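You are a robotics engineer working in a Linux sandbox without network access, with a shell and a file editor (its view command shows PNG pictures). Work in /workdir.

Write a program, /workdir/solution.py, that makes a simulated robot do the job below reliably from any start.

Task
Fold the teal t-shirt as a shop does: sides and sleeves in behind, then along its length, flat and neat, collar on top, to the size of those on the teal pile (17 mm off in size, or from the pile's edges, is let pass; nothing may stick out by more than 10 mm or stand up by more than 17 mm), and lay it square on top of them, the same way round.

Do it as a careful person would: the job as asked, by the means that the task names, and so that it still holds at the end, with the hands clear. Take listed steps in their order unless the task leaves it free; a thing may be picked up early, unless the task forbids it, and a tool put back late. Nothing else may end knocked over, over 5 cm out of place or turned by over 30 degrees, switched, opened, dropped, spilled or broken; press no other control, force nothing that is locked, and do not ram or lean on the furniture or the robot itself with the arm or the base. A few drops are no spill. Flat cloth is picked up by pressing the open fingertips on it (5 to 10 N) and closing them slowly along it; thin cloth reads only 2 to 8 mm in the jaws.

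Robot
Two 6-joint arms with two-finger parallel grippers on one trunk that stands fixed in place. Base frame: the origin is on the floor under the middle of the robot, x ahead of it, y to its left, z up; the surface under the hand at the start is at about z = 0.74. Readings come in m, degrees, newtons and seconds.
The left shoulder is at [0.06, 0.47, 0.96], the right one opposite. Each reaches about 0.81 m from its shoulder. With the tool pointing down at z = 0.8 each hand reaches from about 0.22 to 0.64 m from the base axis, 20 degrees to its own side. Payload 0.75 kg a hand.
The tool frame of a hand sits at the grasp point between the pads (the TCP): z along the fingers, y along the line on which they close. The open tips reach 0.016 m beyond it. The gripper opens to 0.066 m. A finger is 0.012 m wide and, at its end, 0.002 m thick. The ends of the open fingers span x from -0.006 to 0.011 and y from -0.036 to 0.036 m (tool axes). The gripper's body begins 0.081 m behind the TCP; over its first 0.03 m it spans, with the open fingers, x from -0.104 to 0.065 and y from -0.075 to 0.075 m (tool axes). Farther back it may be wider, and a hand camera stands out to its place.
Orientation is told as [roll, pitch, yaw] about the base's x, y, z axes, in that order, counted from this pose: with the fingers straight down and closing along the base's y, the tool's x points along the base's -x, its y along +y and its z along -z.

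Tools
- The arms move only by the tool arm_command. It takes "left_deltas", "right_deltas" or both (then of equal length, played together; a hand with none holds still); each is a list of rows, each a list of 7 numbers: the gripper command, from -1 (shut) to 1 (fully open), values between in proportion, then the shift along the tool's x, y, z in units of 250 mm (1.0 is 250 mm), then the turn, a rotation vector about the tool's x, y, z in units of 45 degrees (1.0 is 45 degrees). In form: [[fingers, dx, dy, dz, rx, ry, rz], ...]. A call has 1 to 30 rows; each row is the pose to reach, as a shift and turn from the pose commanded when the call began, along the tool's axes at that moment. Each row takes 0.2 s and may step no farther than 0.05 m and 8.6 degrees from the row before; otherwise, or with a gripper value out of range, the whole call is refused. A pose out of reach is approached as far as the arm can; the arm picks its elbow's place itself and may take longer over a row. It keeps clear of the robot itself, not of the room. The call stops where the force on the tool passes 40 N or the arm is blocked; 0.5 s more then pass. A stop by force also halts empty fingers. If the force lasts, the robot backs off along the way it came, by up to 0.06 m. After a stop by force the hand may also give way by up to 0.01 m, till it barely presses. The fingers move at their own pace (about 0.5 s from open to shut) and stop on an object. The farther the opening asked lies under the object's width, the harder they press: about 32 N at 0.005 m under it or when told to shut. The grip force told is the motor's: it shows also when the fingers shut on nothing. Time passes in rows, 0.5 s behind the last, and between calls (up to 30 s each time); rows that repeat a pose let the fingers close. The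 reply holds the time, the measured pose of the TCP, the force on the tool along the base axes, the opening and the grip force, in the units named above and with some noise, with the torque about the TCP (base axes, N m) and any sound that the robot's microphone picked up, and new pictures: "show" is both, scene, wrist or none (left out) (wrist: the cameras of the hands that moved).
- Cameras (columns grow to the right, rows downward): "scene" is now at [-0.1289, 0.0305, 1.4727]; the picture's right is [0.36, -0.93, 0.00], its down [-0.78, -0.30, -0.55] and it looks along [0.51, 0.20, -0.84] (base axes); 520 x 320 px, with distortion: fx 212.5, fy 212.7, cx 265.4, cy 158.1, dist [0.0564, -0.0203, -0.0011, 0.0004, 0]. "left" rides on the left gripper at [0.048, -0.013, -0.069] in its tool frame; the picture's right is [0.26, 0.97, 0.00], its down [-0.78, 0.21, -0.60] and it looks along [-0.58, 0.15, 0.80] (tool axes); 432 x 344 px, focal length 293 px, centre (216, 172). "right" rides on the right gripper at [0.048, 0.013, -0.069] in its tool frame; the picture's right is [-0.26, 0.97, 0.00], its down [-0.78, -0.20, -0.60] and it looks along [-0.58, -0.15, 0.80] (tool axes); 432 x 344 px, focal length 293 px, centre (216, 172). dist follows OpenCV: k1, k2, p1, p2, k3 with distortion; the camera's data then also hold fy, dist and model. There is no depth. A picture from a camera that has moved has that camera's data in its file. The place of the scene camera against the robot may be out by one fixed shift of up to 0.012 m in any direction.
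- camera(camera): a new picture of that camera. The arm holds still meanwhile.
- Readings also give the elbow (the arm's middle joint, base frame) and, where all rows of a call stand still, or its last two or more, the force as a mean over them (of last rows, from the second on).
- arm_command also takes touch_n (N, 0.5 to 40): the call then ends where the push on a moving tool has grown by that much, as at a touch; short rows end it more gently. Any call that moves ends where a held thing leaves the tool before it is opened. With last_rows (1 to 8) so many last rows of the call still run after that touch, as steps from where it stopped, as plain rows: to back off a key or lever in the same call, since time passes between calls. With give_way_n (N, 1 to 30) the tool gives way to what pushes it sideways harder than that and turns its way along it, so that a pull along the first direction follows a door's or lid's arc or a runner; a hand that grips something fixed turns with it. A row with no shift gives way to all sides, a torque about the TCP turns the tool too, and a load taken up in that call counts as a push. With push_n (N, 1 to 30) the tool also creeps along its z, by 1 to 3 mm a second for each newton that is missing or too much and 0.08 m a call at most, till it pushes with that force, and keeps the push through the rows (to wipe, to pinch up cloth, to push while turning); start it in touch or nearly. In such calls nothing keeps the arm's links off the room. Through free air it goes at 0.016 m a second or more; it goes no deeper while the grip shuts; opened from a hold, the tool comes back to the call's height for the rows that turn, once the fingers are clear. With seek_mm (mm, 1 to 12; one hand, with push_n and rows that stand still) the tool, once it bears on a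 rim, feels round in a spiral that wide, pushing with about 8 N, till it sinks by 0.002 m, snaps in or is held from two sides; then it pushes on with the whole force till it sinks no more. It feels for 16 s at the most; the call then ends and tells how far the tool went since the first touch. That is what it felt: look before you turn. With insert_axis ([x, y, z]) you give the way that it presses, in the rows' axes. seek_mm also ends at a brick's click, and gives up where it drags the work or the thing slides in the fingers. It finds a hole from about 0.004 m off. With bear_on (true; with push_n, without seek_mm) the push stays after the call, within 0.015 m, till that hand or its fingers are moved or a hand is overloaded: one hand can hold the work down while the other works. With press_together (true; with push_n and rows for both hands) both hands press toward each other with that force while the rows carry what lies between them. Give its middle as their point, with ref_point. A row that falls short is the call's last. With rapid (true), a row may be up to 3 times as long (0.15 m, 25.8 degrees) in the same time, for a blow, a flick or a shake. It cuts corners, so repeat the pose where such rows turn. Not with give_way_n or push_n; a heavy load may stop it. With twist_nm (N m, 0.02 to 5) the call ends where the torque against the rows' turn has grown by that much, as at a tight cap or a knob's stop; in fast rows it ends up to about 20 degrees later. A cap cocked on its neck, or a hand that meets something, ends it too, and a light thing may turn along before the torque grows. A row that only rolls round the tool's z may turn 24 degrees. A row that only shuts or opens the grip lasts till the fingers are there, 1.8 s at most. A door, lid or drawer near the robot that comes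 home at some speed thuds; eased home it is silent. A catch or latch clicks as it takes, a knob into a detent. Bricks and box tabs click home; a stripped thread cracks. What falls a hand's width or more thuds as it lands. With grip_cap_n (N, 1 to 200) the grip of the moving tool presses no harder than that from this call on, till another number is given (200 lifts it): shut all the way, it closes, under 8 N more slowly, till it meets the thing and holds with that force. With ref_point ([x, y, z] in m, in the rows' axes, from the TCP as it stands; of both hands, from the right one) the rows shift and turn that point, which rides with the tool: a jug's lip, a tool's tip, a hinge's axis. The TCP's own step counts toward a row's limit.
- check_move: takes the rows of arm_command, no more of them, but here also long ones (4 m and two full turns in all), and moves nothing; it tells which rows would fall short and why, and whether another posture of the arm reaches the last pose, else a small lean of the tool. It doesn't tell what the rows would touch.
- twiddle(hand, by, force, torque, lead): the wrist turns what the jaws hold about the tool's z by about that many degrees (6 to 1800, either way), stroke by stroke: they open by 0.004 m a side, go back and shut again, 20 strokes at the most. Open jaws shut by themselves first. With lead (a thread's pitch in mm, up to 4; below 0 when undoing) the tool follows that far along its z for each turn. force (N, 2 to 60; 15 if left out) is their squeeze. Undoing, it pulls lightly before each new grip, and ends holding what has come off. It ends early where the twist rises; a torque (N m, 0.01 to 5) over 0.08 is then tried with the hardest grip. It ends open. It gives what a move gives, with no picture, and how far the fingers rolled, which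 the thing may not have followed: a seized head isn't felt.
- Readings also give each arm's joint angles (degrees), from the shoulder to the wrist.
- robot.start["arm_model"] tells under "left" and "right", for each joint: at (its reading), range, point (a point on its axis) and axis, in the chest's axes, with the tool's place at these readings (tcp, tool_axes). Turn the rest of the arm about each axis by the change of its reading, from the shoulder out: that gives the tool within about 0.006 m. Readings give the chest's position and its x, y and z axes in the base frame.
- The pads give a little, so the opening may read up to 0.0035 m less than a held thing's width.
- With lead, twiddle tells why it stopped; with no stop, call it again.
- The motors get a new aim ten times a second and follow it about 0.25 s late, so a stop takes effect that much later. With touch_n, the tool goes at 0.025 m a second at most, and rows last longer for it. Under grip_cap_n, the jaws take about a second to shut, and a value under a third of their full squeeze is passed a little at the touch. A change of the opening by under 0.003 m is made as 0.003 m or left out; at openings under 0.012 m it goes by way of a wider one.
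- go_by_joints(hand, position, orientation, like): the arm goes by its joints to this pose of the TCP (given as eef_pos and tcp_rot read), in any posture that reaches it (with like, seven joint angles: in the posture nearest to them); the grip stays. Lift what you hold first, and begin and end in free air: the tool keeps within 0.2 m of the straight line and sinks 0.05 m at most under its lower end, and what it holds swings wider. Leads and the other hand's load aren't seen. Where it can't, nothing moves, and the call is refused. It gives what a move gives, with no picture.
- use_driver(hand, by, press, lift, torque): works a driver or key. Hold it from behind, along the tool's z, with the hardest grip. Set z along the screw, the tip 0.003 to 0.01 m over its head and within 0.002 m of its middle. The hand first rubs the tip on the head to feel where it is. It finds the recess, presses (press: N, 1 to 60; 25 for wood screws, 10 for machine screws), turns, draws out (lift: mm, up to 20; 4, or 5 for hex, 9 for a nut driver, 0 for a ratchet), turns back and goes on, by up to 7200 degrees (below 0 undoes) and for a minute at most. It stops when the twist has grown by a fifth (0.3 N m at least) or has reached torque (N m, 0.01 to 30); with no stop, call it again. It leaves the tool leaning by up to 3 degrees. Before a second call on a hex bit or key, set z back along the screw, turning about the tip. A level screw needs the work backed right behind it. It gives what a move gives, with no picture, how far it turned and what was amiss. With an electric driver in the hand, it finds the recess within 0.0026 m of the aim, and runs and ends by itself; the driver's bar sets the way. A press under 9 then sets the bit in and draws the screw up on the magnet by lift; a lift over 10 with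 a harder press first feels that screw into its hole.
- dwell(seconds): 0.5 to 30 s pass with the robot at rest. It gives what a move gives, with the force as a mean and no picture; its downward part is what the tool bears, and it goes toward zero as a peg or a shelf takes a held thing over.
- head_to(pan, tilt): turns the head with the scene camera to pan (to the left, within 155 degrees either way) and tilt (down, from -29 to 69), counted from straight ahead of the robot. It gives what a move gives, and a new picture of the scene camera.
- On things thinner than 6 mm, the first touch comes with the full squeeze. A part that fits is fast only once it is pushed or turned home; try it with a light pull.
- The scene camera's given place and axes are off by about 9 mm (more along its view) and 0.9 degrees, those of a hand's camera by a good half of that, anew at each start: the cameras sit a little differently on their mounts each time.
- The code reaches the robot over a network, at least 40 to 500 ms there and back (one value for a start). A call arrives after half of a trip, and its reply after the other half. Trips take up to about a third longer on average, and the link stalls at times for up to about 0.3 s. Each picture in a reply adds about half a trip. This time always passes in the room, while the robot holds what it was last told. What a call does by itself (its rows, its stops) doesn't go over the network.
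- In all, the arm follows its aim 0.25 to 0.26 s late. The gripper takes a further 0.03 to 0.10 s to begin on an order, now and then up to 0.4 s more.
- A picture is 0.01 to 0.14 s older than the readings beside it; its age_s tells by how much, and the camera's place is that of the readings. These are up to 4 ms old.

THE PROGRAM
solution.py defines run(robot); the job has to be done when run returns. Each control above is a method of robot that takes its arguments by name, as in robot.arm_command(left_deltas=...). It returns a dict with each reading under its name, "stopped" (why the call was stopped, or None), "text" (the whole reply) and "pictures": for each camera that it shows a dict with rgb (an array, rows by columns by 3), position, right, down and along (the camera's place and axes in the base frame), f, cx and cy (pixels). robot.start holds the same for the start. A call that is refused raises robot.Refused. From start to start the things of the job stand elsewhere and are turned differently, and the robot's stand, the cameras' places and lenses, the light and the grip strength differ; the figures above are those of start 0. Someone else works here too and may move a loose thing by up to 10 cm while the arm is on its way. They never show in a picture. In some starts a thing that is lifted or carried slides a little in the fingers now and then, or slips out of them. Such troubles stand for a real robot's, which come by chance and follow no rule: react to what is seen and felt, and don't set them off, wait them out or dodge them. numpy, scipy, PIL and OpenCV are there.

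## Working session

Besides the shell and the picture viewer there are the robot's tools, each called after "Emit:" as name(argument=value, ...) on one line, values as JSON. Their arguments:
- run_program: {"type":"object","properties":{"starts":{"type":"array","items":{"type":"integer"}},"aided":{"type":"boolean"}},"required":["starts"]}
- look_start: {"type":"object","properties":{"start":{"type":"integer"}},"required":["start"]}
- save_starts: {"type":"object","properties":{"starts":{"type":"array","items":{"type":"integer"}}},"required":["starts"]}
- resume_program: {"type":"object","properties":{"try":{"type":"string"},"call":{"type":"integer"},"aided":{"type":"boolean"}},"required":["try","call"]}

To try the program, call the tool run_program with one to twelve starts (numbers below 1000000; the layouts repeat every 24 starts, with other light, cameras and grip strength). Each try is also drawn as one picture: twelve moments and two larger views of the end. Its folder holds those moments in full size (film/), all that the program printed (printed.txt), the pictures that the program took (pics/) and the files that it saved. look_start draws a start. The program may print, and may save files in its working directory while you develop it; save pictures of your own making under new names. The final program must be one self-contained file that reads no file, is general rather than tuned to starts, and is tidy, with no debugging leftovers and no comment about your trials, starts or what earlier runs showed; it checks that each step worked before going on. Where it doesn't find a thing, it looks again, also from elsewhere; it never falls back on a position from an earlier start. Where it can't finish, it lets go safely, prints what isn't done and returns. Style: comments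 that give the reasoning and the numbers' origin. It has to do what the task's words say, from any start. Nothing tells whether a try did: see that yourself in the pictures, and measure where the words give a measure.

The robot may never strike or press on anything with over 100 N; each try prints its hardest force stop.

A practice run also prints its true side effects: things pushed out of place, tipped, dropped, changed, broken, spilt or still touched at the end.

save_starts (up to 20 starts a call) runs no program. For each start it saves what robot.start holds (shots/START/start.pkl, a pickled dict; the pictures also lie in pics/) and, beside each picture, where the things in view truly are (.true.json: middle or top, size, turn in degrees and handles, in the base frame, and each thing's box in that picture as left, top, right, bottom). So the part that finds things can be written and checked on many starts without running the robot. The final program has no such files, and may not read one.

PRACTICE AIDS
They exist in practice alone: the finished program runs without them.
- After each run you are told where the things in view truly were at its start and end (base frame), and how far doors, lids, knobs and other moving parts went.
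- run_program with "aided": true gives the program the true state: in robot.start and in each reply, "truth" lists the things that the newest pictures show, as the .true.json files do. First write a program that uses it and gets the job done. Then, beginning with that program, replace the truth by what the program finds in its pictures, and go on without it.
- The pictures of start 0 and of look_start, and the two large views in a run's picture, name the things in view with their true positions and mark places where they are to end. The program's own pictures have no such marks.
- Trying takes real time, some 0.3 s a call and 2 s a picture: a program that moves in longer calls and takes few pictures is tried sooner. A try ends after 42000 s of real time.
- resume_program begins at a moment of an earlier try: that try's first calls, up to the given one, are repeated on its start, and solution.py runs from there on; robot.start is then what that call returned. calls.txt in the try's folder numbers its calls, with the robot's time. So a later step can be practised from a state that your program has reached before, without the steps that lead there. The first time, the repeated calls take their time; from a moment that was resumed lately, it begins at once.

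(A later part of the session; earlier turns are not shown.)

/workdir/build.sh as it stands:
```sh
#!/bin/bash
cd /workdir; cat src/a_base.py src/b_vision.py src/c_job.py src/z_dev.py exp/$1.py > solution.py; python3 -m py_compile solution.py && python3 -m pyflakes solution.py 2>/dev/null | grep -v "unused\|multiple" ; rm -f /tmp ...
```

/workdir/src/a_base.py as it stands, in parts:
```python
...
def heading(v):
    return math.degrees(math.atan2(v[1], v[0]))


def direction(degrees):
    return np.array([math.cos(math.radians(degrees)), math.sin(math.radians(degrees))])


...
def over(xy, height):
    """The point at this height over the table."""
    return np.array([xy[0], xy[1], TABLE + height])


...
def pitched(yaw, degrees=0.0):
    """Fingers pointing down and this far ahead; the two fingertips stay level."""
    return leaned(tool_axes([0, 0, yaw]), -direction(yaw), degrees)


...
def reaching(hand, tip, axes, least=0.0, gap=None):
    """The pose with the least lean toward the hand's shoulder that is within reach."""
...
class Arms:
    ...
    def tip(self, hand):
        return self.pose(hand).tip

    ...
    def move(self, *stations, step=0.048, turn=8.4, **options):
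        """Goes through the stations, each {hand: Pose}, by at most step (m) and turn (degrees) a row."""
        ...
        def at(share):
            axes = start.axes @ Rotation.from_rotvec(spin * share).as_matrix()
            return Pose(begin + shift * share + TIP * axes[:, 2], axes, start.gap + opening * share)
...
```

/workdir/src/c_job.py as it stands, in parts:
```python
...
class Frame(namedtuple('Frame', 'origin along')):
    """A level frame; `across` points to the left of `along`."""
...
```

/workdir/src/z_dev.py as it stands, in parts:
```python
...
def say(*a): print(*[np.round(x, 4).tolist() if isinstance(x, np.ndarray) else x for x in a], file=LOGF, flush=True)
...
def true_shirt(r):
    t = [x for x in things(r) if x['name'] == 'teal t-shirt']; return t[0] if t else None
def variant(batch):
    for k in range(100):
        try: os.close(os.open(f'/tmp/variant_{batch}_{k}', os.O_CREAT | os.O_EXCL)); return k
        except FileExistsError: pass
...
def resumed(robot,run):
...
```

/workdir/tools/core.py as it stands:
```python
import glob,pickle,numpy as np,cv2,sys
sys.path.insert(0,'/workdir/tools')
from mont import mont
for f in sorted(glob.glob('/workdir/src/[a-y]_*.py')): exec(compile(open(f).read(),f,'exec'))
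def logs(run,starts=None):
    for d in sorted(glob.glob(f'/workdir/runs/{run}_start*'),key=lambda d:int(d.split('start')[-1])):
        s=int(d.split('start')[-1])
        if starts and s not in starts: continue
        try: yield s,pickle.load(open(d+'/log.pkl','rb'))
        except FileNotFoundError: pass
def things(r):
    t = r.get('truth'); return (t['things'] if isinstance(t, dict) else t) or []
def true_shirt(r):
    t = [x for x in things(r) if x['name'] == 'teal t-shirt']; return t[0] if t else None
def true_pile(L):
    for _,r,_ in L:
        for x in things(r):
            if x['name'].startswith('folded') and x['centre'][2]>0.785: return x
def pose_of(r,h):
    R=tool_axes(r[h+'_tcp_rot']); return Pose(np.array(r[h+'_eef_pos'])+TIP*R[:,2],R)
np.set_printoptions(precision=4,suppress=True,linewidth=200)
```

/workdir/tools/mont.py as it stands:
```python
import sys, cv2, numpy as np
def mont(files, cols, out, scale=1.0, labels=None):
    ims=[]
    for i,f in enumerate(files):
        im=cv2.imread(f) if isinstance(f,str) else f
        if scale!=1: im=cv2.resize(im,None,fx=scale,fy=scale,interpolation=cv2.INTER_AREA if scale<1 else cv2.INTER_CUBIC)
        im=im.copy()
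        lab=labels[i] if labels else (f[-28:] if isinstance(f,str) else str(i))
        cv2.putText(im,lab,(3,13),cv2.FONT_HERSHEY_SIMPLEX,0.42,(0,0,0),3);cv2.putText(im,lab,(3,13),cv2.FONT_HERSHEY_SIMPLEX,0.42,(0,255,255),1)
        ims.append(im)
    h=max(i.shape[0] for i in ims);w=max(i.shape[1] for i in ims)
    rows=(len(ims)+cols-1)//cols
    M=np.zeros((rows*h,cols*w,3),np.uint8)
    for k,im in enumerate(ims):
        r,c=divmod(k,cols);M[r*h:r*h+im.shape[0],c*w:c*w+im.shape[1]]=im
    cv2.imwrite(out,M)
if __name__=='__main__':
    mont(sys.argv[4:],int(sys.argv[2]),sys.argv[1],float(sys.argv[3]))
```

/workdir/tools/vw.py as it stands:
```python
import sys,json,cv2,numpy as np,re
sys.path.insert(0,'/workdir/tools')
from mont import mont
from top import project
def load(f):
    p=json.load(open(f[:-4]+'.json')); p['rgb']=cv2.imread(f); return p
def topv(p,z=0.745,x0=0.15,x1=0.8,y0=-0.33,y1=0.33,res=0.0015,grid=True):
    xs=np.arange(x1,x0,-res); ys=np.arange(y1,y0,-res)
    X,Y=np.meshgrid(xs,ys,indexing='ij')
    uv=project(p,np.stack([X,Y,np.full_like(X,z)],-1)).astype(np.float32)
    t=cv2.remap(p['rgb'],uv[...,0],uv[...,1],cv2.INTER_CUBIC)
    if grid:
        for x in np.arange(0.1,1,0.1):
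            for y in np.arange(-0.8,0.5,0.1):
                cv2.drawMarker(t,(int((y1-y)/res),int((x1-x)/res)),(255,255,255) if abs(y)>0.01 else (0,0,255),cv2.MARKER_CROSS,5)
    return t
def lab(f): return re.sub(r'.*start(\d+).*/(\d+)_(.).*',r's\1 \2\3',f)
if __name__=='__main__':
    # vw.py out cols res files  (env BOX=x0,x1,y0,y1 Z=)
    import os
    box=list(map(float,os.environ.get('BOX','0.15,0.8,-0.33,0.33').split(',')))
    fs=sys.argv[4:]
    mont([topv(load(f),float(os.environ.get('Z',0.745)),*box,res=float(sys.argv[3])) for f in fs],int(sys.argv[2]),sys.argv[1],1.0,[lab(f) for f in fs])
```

View /workdir/v/a.png

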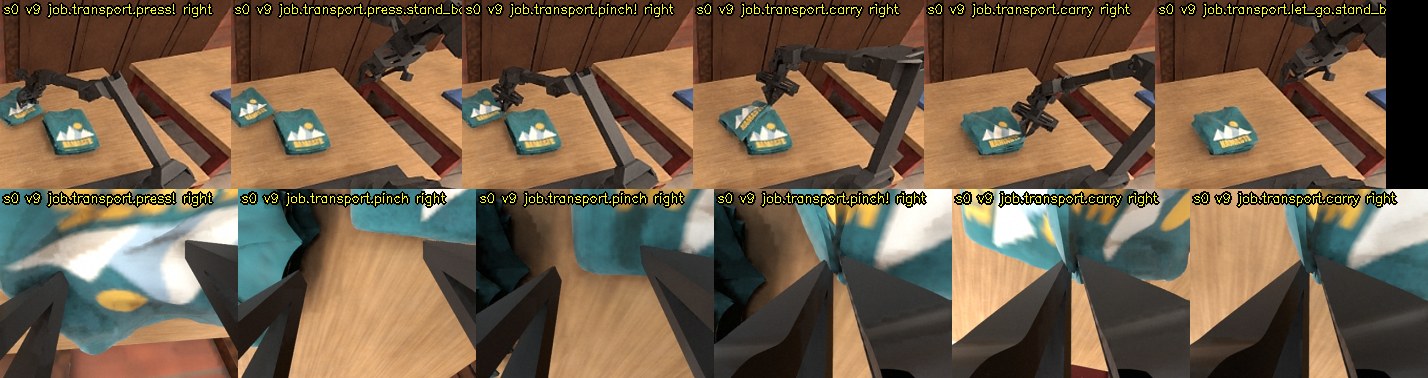

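```bash
cd /workdir; grep -n "lay_crosswise.carry" runs/024_start12/log.txt | cut -c1-90; cat > exp/f4.py <<'E'
P={}
def job(robot):
    j,s,t=resumed(robot,'024'); k=variant('f4'); say('variant',k,s,t)
    def hanging(x=0.5,height=0.52,lean=45,low=0.083,span=0.33,yaw=0,y=0.01,roll=0):
        half=math.sqrt(span**2-low**2)/2
        return {'left':reaching('left',over((x,y+half),height),pitched(-75+yaw),lean+roll),'right':reaching('right',over((x,y-half),height-low),pitched(-60),lean)}
    def do(tag,*st,**o):
        j.arms.move(*st,show='scene',**o); T=true_shirt(j.arms.reading); a=j.arms.tip('left')
        say('NECK',tag,np.round(1000*(T['neck']-a)).astype(int),np.round(1000*(T['own_corners'][3]-a)).astype(int))
    H=hanging()
    do('base',H,H)
    tests={'low':lambda:(do('low',hanging(height=0.56,low=0.18,lean=55)),do('back',H)),
      'yaw+':lambda:(do('yaw+',hanging(yaw=80)),do('back',H)),
      'yaw-':lambda:(do('yaw-',hanging(yaw=-70)),do('back',H)),
      'narrow':lambda:(do('narrow',hanging(span=0.25)),do('back',H)),
      'wide':lambda:(do('wide',hanging(span=0.37)),do('back',H)),
      'swingx':lambda:(do('swingx',hanging(x=0.62,lean=60)),do('r',hanging(x=0.4),H,H,H,step=0.149,turn=25,rapid=True)),
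      'swingy':lambda:(do('swingy',hanging(y=0.1),hanging(y=-0.08),hanging(y=0.1),H,H,H,step=0.149,turn=25,rapid=True),),
      'shake':lambda:(do('shake',*[hanging(height=h,lean=55) for h in (0.59,0.45,0.59,0.45,0.59,0.45,0.52)],H,H,step=0.149,turn=25,rapid=True),)}
    for n in (['low','yaw+','yaw-','narrow','wide','swingx','swingy','shake'],['shake','swingy','swingx'],['swingx','swingy'])[k]: tests[n]()
E
./build.sh f4
```

```text
84:[21] job.lay_crosswise.carry both t=68.7 real=941  
88:[22] job.lay_crosswise.carry both t=71.1 real=1001  
92:[23] job.lay_crosswise.carry both t=74.8 real=1093  
```

Emit:
resume_program(try="024_start12", call=21, aided=true)

```text
start 12: the program ran to its end; ended at 101 s after 15 calls; force stops 0; side effects: souvenir tee is still touched; picture: runs/027_start12/film.png
truly, at the start (base frame, m): teal t-shirt middle [0.519, 0.007, 0.768], its own corners (two of the hem, then the upper outer ends) [[0.463, 0.041, 0.742], [0.469, -0.051, 0.742], [0.491, -0.085, 0.741], [0.497, 0.098, 0.741]], the middle of its top edge [0.611, -0.037, 0.742], 20% lying open; folded teal t-shirt middle [0.481, -0.469, 0.792], turned -102.0 degrees; folded teal t-shirt middle [0.483, -0.483, 0.771], turned -101.0 degrees; folded teal t-shirt middle [0.489, -0.476, 0.75], turned -103.0 degrees
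truly, at the end (base frame, m): teal t-shirt middle [0.492, 0.054, 1.038], its own corners (two of the hem, then the upper outer ends) [[0.488, -0.141, 0.877], [0.498, -0.157, 1.168], [0.496, 0.162, 1.251], [0.462, 0.093, 0.796]], the middle of its top edge [0.516, 0.22, 1.012], 13% lying open
```

```bash
cd /workdir; grep "NECK\|reach\|variant" runs/027_start12/log.txt | cut -c1-200; CROP=60,0,340,210 python3 tools/pics.py v/a.png 6 0.9 027 's:do'
```

```text
variant 0 12 job.lay_crosswise.carry both
NECK base [89, -58, -144] [29, -93, -396]
NECK low [55, -88, -182] [16, -19, -431]
NECK back [84, -79, -161] [29, -82, -415]
NECK yaw+ [14, 53, -232] [-35, -59, -462]
NECK back [38, 44, -237] [-30, -76, -455]
NECK yaw- [84, 30, -214] [-8, -36, -444]
NECK back [27, 54, -237] [-32, -75, -455]
NECK narrow [57, 93, -226] [-3, 58, -471]
NECK back [42, 46, -239] [-50, -64, -456]
NECK wide [11, 28, -241] [-39, -120, -442]
NECK back [28, 58, -237] [-31, -68, -456]
NECK swingx [55, 51, -236] [66, -89, -453]
NECK r [21, 47, -240] [-52, -68, -451]
NECK swingy [18, 27, -244] [-32, -138, -441]
NECK shake [30, 61, -238] [-27, -64, -459]
```

View /workdir/v/a.png

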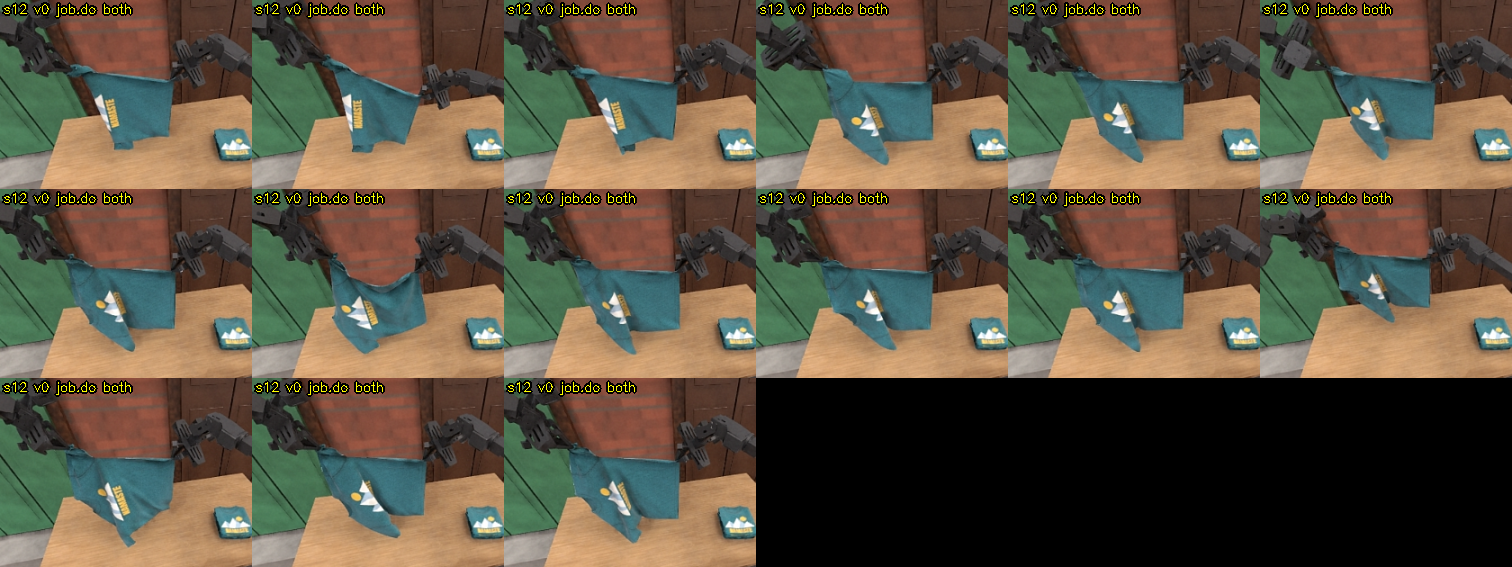

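```bash
cd /workdir; cat > /tmp/q6.py <<'E'
exec(open('/workdir/tools/core.py').read())
def sim(start,th,end,ctrl):
    t=np.linspace(0,1,21)[:,None]; p=(1-t)**2*start+2*t*(1-t)*ctrl+t**2*end; ths=[th]
    for d in np.diff(p,axis=0): th+=math.degrees(np.linalg.norm(d)*math.sin(math.radians(heading(-d)-31-th))/0.29); ths.append(th)
    return p,np.array(ths)
end=np.array([-0.1,-0.085])
for A in (0.1,0.16,0.22,0.26):
  for th in (0,-20):
    start=Frame(np.array([A,0.235]),direction(th)).at(-0.1,-0.085)
    res=[]
    for ca in np.arange(-0.1,0.4,0.01):
        for cu in np.arange(-0.4,0.2,0.01):
            p,t=sim(start,th,end,np.array([ca,cu])); L=np.linalg.norm(np.diff(p,axis=0),axis=1).sum()
            if abs(t[-1])<1: res.append((L,ca,cu,t.max(),p[:,0].max(),p[:,1].min()))
    print(A,th,'straight %.1f'%sim(start,th,end,(start+end)/2)[1][-1],np.round(min(res),3))
E
python3 /tmp/q6.py
```

```text
0.1 0 straight 20.9 [ 0.597  0.37  -0.27  50.484  0.163 -0.142]
0.1 -20 straight 17.8 [ 0.509  0.3   -0.11  27.108  0.121 -0.087]
0.16 0 straight 15.6 [ 0.473  0.26  -0.18  35.011  0.131 -0.106]
0.16 -20 straight 13.5 [ 0.434  0.2   -0.11  19.266  0.094 -0.087]
0.22 0 straight 10.8 [ 0.405  0.16  -0.13  22.445  0.125 -0.091]
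0.22 -20 straight 9.6 [ 0.396  0.12  -0.09  11.982  0.099 -0.085]
0.26 0 straight 7.9 [ 0.388  0.1   -0.1   15.227  0.16  -0.086]
0.26 -20 straight 7.3 [ 0.391  0.1   -0.05   7.153  0.137 -0.085]
```

```bash
cd /workdir && ls && cat build.sh && cat src/a_base.py
```

```text
__pycache__
build.sh
exp
pics
runs
shots
solution.py
src
start0
tools
v
#!/bin/bash
cd /workdir; cat src/a_base.py src/b_vision.py src/c_job.py src/z_dev.py exp/$1.py > solution.py; python3 -m py_compile solution.py && python3 -m pyflakes solution.py 2>/dev/null | grep -v "unused\|multiple" ; rm -f /tmp/variant_$1_*
"""Folds the teal t-shirt and lays it on the teal pile."""
import math
from collections import namedtuple

import cv2
import numpy as np
from scipy.optimize import least_squares
from scipy.spatial.transform import Rotation
from scipy.stats import siegelslopes

HANDS = ('left', 'right')
SIDE = {'left': 1, 'right': -1}
SHOULDER = {hand: np.array([0.06, 0.47 * SIDE[hand], 0.96]) for hand in HANDS}
TABLE = 0.74
TIP = 0.016          # the fingertips reach this far beyond the TCP
OPEN = 0.066
UP = np.array([0.0, 0.0, 1.0])

# Where a hand is to be: its fingertips, its tool axes and its opening (None keeps it).
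Pose = namedtuple('Pose', 'tip axes gap', defaults=[None])


class Trouble(Exception):
    """A step did not work."""


# ---------------------------------------------------------------- geometry

def unit(v):
    return v / np.linalg.norm(v)


def heading(v):
    return math.degrees(math.atan2(v[1], v[0]))


def direction(degrees):
    return np.array([math.cos(math.radians(degrees)), math.sin(math.radians(degrees))])


def left_of(v):
    return np.array([-v[1], v[0]])


def wrap(degrees):
    return (degrees + 180) % 360 - 180


def over(xy, height):
    """The point at this height over the table."""
    return np.array([xy[0], xy[1], TABLE + height])


def tool_axes(roll_pitch_yaw):
    return Rotation.from_euler('xyz', roll_pitch_yaw, degrees=True).as_matrix() @ np.diag([-1.0, 1.0, -1.0])


def leaned(axes, toward, degrees):
    """The same tool with its wrist leaning toward a level direction."""
    return Rotation.from_rotvec(np.append(left_of(toward), 0) * math.radians(degrees)).as_matrix() @ axes


def pitched(yaw, degrees=0.0):
    """Fingers pointing down and this far ahead; the two fingertips stay level."""
    return leaned(tool_axes([0, 0, yaw]), -direction(yaw), degrees)


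def bearing(hand, point):
    return heading(np.asarray(point)[:2] - SHOULDER[hand][:2])


def slack(hand, tip, axes):
    """How far a pose is inside the arm's reach (m; a degree at a joint counts as a millimetre).

    From the arm model: the wrist lies 0.2 m behind the TCP, and the upper arm (0.306 m, cranked by
    11.3 degrees) and forearm (0.3 m) span 0.6 m. The shoulder dips by 70 degrees and the wrist
    bends by 126; 3 degrees of each are kept in hand.
    """
    wrist = tip - (0.2 + TIP) * axes[:, 2] - SHOULDER[hand]
    span = np.linalg.norm(wrist)
    if span > 0.605:
        return 0.6 - span
    dip = math.acos(wrist[2] / span) - math.acos(min(1.0, (0.3058 ** 2 + span ** 2 - 0.3 ** 2) / (2 * 0.3058 * span)))
    elbow = 0.3058 * np.append(math.sin(dip) * unit(wrist[:2]), math.cos(dip))
    bend = math.acos(np.clip(unit(wrist - elbow) @ axes[:, 2], -1, 1))
    return min(0.6 - span, 0.001 * (67 + 11.3 - math.degrees(dip)), 0.001 * (123 - math.degrees(bend)))


def reaching(hand, tip, axes, least=0.0, gap=None):
    """The pose with the least lean toward the hand's shoulder that is within reach."""
    tip = np.asarray(tip, float)
    back = -direction(bearing(hand, tip))
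    for lean in np.arange(least, 96, 2.0):
        pose = Pose(tip, leaned(axes, back, lean), gap)
        if slack(hand, tip, pose.axes) > 0.004:
            break
    return pose


def level(hand, tip, yaw, least=0.0):
    """Tool axes that reach with the least pitch, so that both fingertips touch down together."""
    sign = 1 if abs(wrap(bearing(hand, tip) - yaw)) <= 90 else -1
    # Pressing aims some 15 mm beyond the table; of the pitches that reach there, max takes the first.
    return max((pitched(yaw, sign * pitch) for pitch in np.arange(least, 52, 2.0)),
               key=lambda axes: min(slack(hand, tip + 0.015 * axes[:, 2], axes), 0.002))


# ---------------------------------------------------------------- motion

class Arms:
    """Moves the hands along lines between poses and keeps the newest readings."""

    def __init__(self, robot):
        self.robot = robot
        self.reading = robot.start
        self.aim = {hand: self.pose(hand)._replace(gap=OPEN) for hand in HANDS}

    def pose(self, hand):
        axes = tool_axes(self.reading[hand + '_tcp_rot'])
        return Pose(np.array(self.reading[hand + '_eef_pos']) + TIP * axes[:, 2], axes)

    def tip(self, hand):
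        return self.pose(hand).tip

    def holds(self, hand):
        """Shut on nothing the jaws read 0; cloth reads from 1 mm, a big wad still under 20 mm."""
        return 0.0008 < self.reading[hand + '_finger_gap'] < 0.02

    def move(self, *stations, step=0.048, turn=8.4, **options):
        """Goes through the stations, each {hand: Pose}, by at most step (m) and turn (degrees) a row."""
        hands = list(stations[0])
        rows = {hand: [self.aim[hand]] for hand in hands}
        for station in stations:
            legs = {hand: self._leg(rows[hand][-1], station[hand]) for hand in hands}
            count = max(1, *(math.ceil(max(length / step, angle / turn)) for length, angle, _ in legs.values()))
            for hand in hands:
                rows[hand] += [legs[hand][2](i / count) for i in range(1, count + 1)]
        show = options.pop('show', 'none')
        total = len(rows[hands[0]]) - 1
        for first in range(0, total, 30):
            last = min(first + 30, total)
            deltas = {hand + '_deltas': [self._row(rows[hand][first], pose) for pose in rows[hand][first + 1:last + 1]]
                      for hand in hands}
            self.reading = self.robot.arm_command(**deltas, **options, show=show if last == total else 'none')
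            cut_short = self.reading['stopped'] or 'out of reach' in self.reading['text']
            for hand in hands:
                self.aim[hand] = rows[hand][last]
                if cut_short or 'push_n' in options:
                    # Such a call ends elsewhere than its rows say, and the next one counts from there.
                    self.aim[hand] = self.pose(hand)._replace(gap=self.aim[hand].gap)
            if cut_short:
                return False
        return True

    @staticmethod
    def _leg(start, end):
        """Length, turn and course of the straight way of the TCP between two poses."""
        begin = start.tip - TIP * start.axes[:, 2]
        shift = end.tip - TIP * end.axes[:, 2] - begin
        spin = Rotation.from_matrix(start.axes.T @ end.axes).as_rotvec()
        opening = 0.0 if end.gap is None else end.gap - start.gap

        def at(share):
            axes = start.axes @ Rotation.from_rotvec(spin * share).as_matrix()
            return Pose(begin + shift * share + TIP * axes[:, 2], axes, start.gap + opening * share)
        return np.linalg.norm(shift), math.degrees(np.linalg.norm(spin)), at

    @staticmethod
    def _row(origin, pose):
        shift = origin.axes.T @ (pose.tip - origin.tip - TIP * (pose.axes - origin.axes)[:, 2])
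        spin = Rotation.from_matrix(origin.axes.T @ pose.axes).as_rotvec(degrees=True)
        return [float(v) for v in (np.clip(2 * pose.gap / OPEN - 1, -1, 1), *(shift / 0.25), *(spin / 45))]
```

```bash
cd /workdir && cat src/b_vision.py
```

```text
# ---------------------------------------------------------------- pictures

class View:
    """A picture with its camera, corrected by a turn and a shift in the camera's own axes."""

    def __init__(self, picture, correction=np.zeros(6)):
        self.picture = picture
        self.rgb = np.asarray(picture['rgb'], np.float32)
        axes = np.column_stack([picture['right'], picture['down'], picture['along']])
        self.eye = np.array(picture['position']) + axes @ correction[3:]
        self.axes = axes @ Rotation.from_rotvec(correction[:3]).as_matrix()

    def pixels(self, points):
        p = self.picture
        local = (points - self.eye) @ self.axes
        depth = np.maximum(local[..., 2], 1e-3)
        x, y = np.clip(local[..., 0] / depth, -2, 2), np.clip(local[..., 1] / depth, -2, 2)
        k1, k2, p1, p2, k3 = p.get('dist', (0, 0, 0, 0, 0))
        r2 = x * x + y * y
        radial = np.maximum(1 + r2 * (k1 + r2 * (k2 + r2 * k3)), 0.8)
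        u = x * radial + 2 * p1 * x * y + p2 * (r2 + 2 * x * x)
        v = y * radial + 2 * p2 * x * y + p1 * (r2 + 2 * y * y)
        return np.stack([u * p['f'] + p['cx'], v * p.get('fy', p['f']) + p['cy']], -1)

    def colours(self, grid, height):
        """The picture laid out on a grid of (x, y) places at this height; black where it ends."""
        points = np.concatenate([grid, np.full(grid.shape[:2] + (1,), TABLE + height)], -1)
        at = self.pixels(points).astype(np.float32)
        return cv2.remap(self.rgb, at[..., 0], at[..., 1], cv2.INTER_LINEAR)

    def patches(self, grid, height, without=None):
        """The outlines of the teal patches on a grid, as (x, y) points, largest first.

        What the solid with the corners `without` covers in the picture is left out.
        """
        cell = grid[1, 0, 0] - grid[0, 0, 0]
        teal = tealness(self.colours(grid, height))
        if without is not None:
            rays = without - self.eye
            cover = self.eye[:2] + rays[:, :2] * ((TABLE + height - self.eye[2]) / rays[:, 2:])
            cells = np.round((cover - grid[0, 0]) / cell).astype(np.int32)[:, ::-1]
            cv2.fillConvexPoly(teal, cv2.convexHull(np.ascontiguousarray(cells)), -1.0)
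        sure = cv2.morphologyEx((teal > 0.07).astype(np.uint8), cv2.MORPH_OPEN, np.ones((3, 3)))
        # The edge lies half way from wood to cloth; the grey robot does too, so only next to sure cloth.
        mask = (cv2.dilate(sure, np.ones((5, 5))) > 0) & (teal > -0.03)
        contours, _ = cv2.findContours(mask.astype(np.uint8), cv2.RETR_EXTERNAL, cv2.CHAIN_APPROX_NONE)
        contours = sorted(contours, key=cv2.contourArea, reverse=True)
        return [grid[c[:, 0, 1], c[:, 0, 0]] for c in contours if cv2.contourArea(c) * cell ** 2 > 1e-4]


def grid_round(centre, reach, cell):
    """Places (x, y) in rows and columns, out to reach on each side of centre."""
    xs, ys = (np.arange(c - r, c + r, cell) for c, r in zip(centre, np.broadcast_to(reach, 2)))
    return np.stack(np.meshgrid(xs, ys, indexing='ij'), -1)


def tealness(rgb):
    """About +0.2 on the cloth, -0.25 on wood and 0 on the robot, in light and in shadow."""
    return (np.minimum(rgb[..., 1], rgb[..., 2]) - rgb[..., 0]) / (rgb.sum(-1) + 10)


def area(outline):
    return cv2.contourArea(cv2.convexHull(outline.astype(np.float32)))


def farthest(points, way, band=0.002):
    """The middle of the points that lie farthest along a direction."""
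    along = points @ way
    return points[along >= along.max() - band].mean(0)


def edge(outline, outward, middle, reach):
    """A point on the outline's straight edge and its normal, from the stretch within reach of middle."""
    along = left_of(outward)
    places = (outline - middle) @ along
    rim = [farthest(outline[near], outward, 0.001) for near in
           (np.abs(places - place) < 0.003 for place in np.arange(-reach, reach, 0.005)) if near.any()]
    if len(rim) < 8:
        raise Trouble('an edge of the shirt is not in view')
    x, y = ((np.array(rim) - middle) @ np.column_stack([along, outward])).T
    slope, offset = siegelslopes(y, x)          # by medians first, so a hand before the edge does no harm
    close = np.abs(y - offset - slope * x) <= max(0.005, np.median(np.abs(y - offset - slope * x)))
    slope, offset = np.polyfit(x[close], y[close], 1)
    return middle + offset * outward, unit(outward - slope * along)


def print_marks(view, outline, height):
    """The places of the white and of the yellow print within an outline."""
    grid = grid_round(outline.mean(0), 0.2, 0.002)
    inside = np.zeros(grid.shape[:2], np.uint8)
    cells = np.round((outline - grid[0, 0]) / 0.002).astype(np.int32)[:, ::-1]
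    cv2.fillConvexPoly(inside, cv2.convexHull(np.ascontiguousarray(cells)), 1)
    inside = cv2.erode(inside, np.ones((7, 7))) > 0
    rgb = view.colours(grid, height)
    teal = np.median(rgb[inside], 0)
    bright = inside & (rgb[..., 0] > teal[0] + 0.6 * teal[1])
    yellow = rgb[..., 2] < 0.7 * rgb[..., 0]
    return grid[bright & ~yellow & (rgb[..., 2] > 1.2 * teal[2])], grid[bright & yellow]


def print_direction(white, yellow):
    """The way up the print, toward the collar: the yellow word runs across, below the white hills."""
    up = unit(white.mean(0) - np.median(yellow, 0))
    for _ in range(3):
        word = yellow[(yellow - white.mean(0)) @ up < -0.005]
        across = np.linalg.svd(word - word.mean(0), full_matrices=False)[2][0]
        up = left_of(across) * np.sign(left_of(across) @ up)
    return up


def visible_tip(pose):
    """The last 5 mm of the fingers are too thin for the scene camera; their middle lies at tool x = 2.5 mm."""
    return pose.tip + pose.axes @ np.array([0.0025, 0.0, -0.005])


def fingertip_pixel(view, empty, pose):
    """Where the shut fingers end in a scene picture, or None; empty is that picture without the hands."""
    expected, behind = view.pixels(np.array([visible_tip(pose), pose.tip - 0.03 * pose.axes[:, 2]]))
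    pointing = unit(expected - behind)
    offsets = np.stack(np.meshgrid(*[np.arange(-16, 16, 0.2)] * 2), -1)
    at = (expected + offsets).astype(np.float32)
    now, before = (cv2.remap(v.rgb, at[..., 0], at[..., 1], cv2.INTER_LINEAR) for v in (view, empty))
    if np.mean(tealness(before) < -0.05) < 0.9:
        return None
    ratio = now[..., 0] / (before[..., 0] + 1)
    # Half way from the wood's brightness to the black fingers'.
    dark = ratio < (np.percentile(ratio, 75) + np.percentile(ratio, 3)) / 2
    count, labels, stats, _ = cv2.connectedComponentsWithStats(dark.astype(np.uint8))
    if count < 2 or np.percentile(ratio, 3) > 0.55:
        return None
    end = farthest(offsets[labels == 1 + np.argmax(stats[1:, cv2.CC_STAT_AREA])], pointing, 0.8)
    return expected + end if np.abs(end).max() < 13 else None


def scene_correction(picture, tips, pixels):
    """The camera's turn and shift that bring the fingertips to their pixels.

    The residuals are weighed by what is stated of them: the arms read to about a pixel, and the
    camera is off by about 0.9 degrees and, with its fixed shift, by about 12 mm.
    """
    spread = np.array([math.radians(0.7)] * 3 + [0.009] * 3)

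    def residuals(scaled):
        return np.append(View(picture, scaled * spread).pixels(tips) - pixels, scaled)
    return least_squares(residuals, np.zeros(6), loss='soft_l1', f_scale=2.0).x * spread


def wrist_correction(pictures, pose):
    """The hand camera's shift across its view that puts the shut fingertips at their peak in its pictures."""
    # The fingers ride with the camera, so they alone are dark in every picture.
    bright = cv2.GaussianBlur(np.max([np.asarray(p['rgb'], np.float32).max(-1) for p in pictures], 0), (0, 0), 1.0)
    view = View(pictures[-1])
    peak = pose.tip + 0.0085 * pose.axes[:, 0]      # the corner of the fingers' end that faces the camera
    expected = view.pixels(peak)
    u, v = np.round(expected).astype(int)
    window = bright[v - 60:v + 70, u - 70:u + 70].astype(np.uint8)
    dark = cv2.threshold(window, 0, 1, cv2.THRESH_BINARY_INV | cv2.THRESH_OTSU)[1]
    _, labels, stats, _ = cv2.connectedComponentsWithStats(dark)
    rows, columns = np.nonzero(labels == 1 + np.argmax(stats[1:, cv2.CC_STAT_AREA]))
    found = farthest(np.column_stack([columns + u - 70, rows + v - 60]), np.array([0, -1]), 2)
    depth = (peak - view.eye) @ view.axes[:, 2]
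    return np.array([0, 0, 0, *((expected - found) * depth / view.picture['f']), 0])
```

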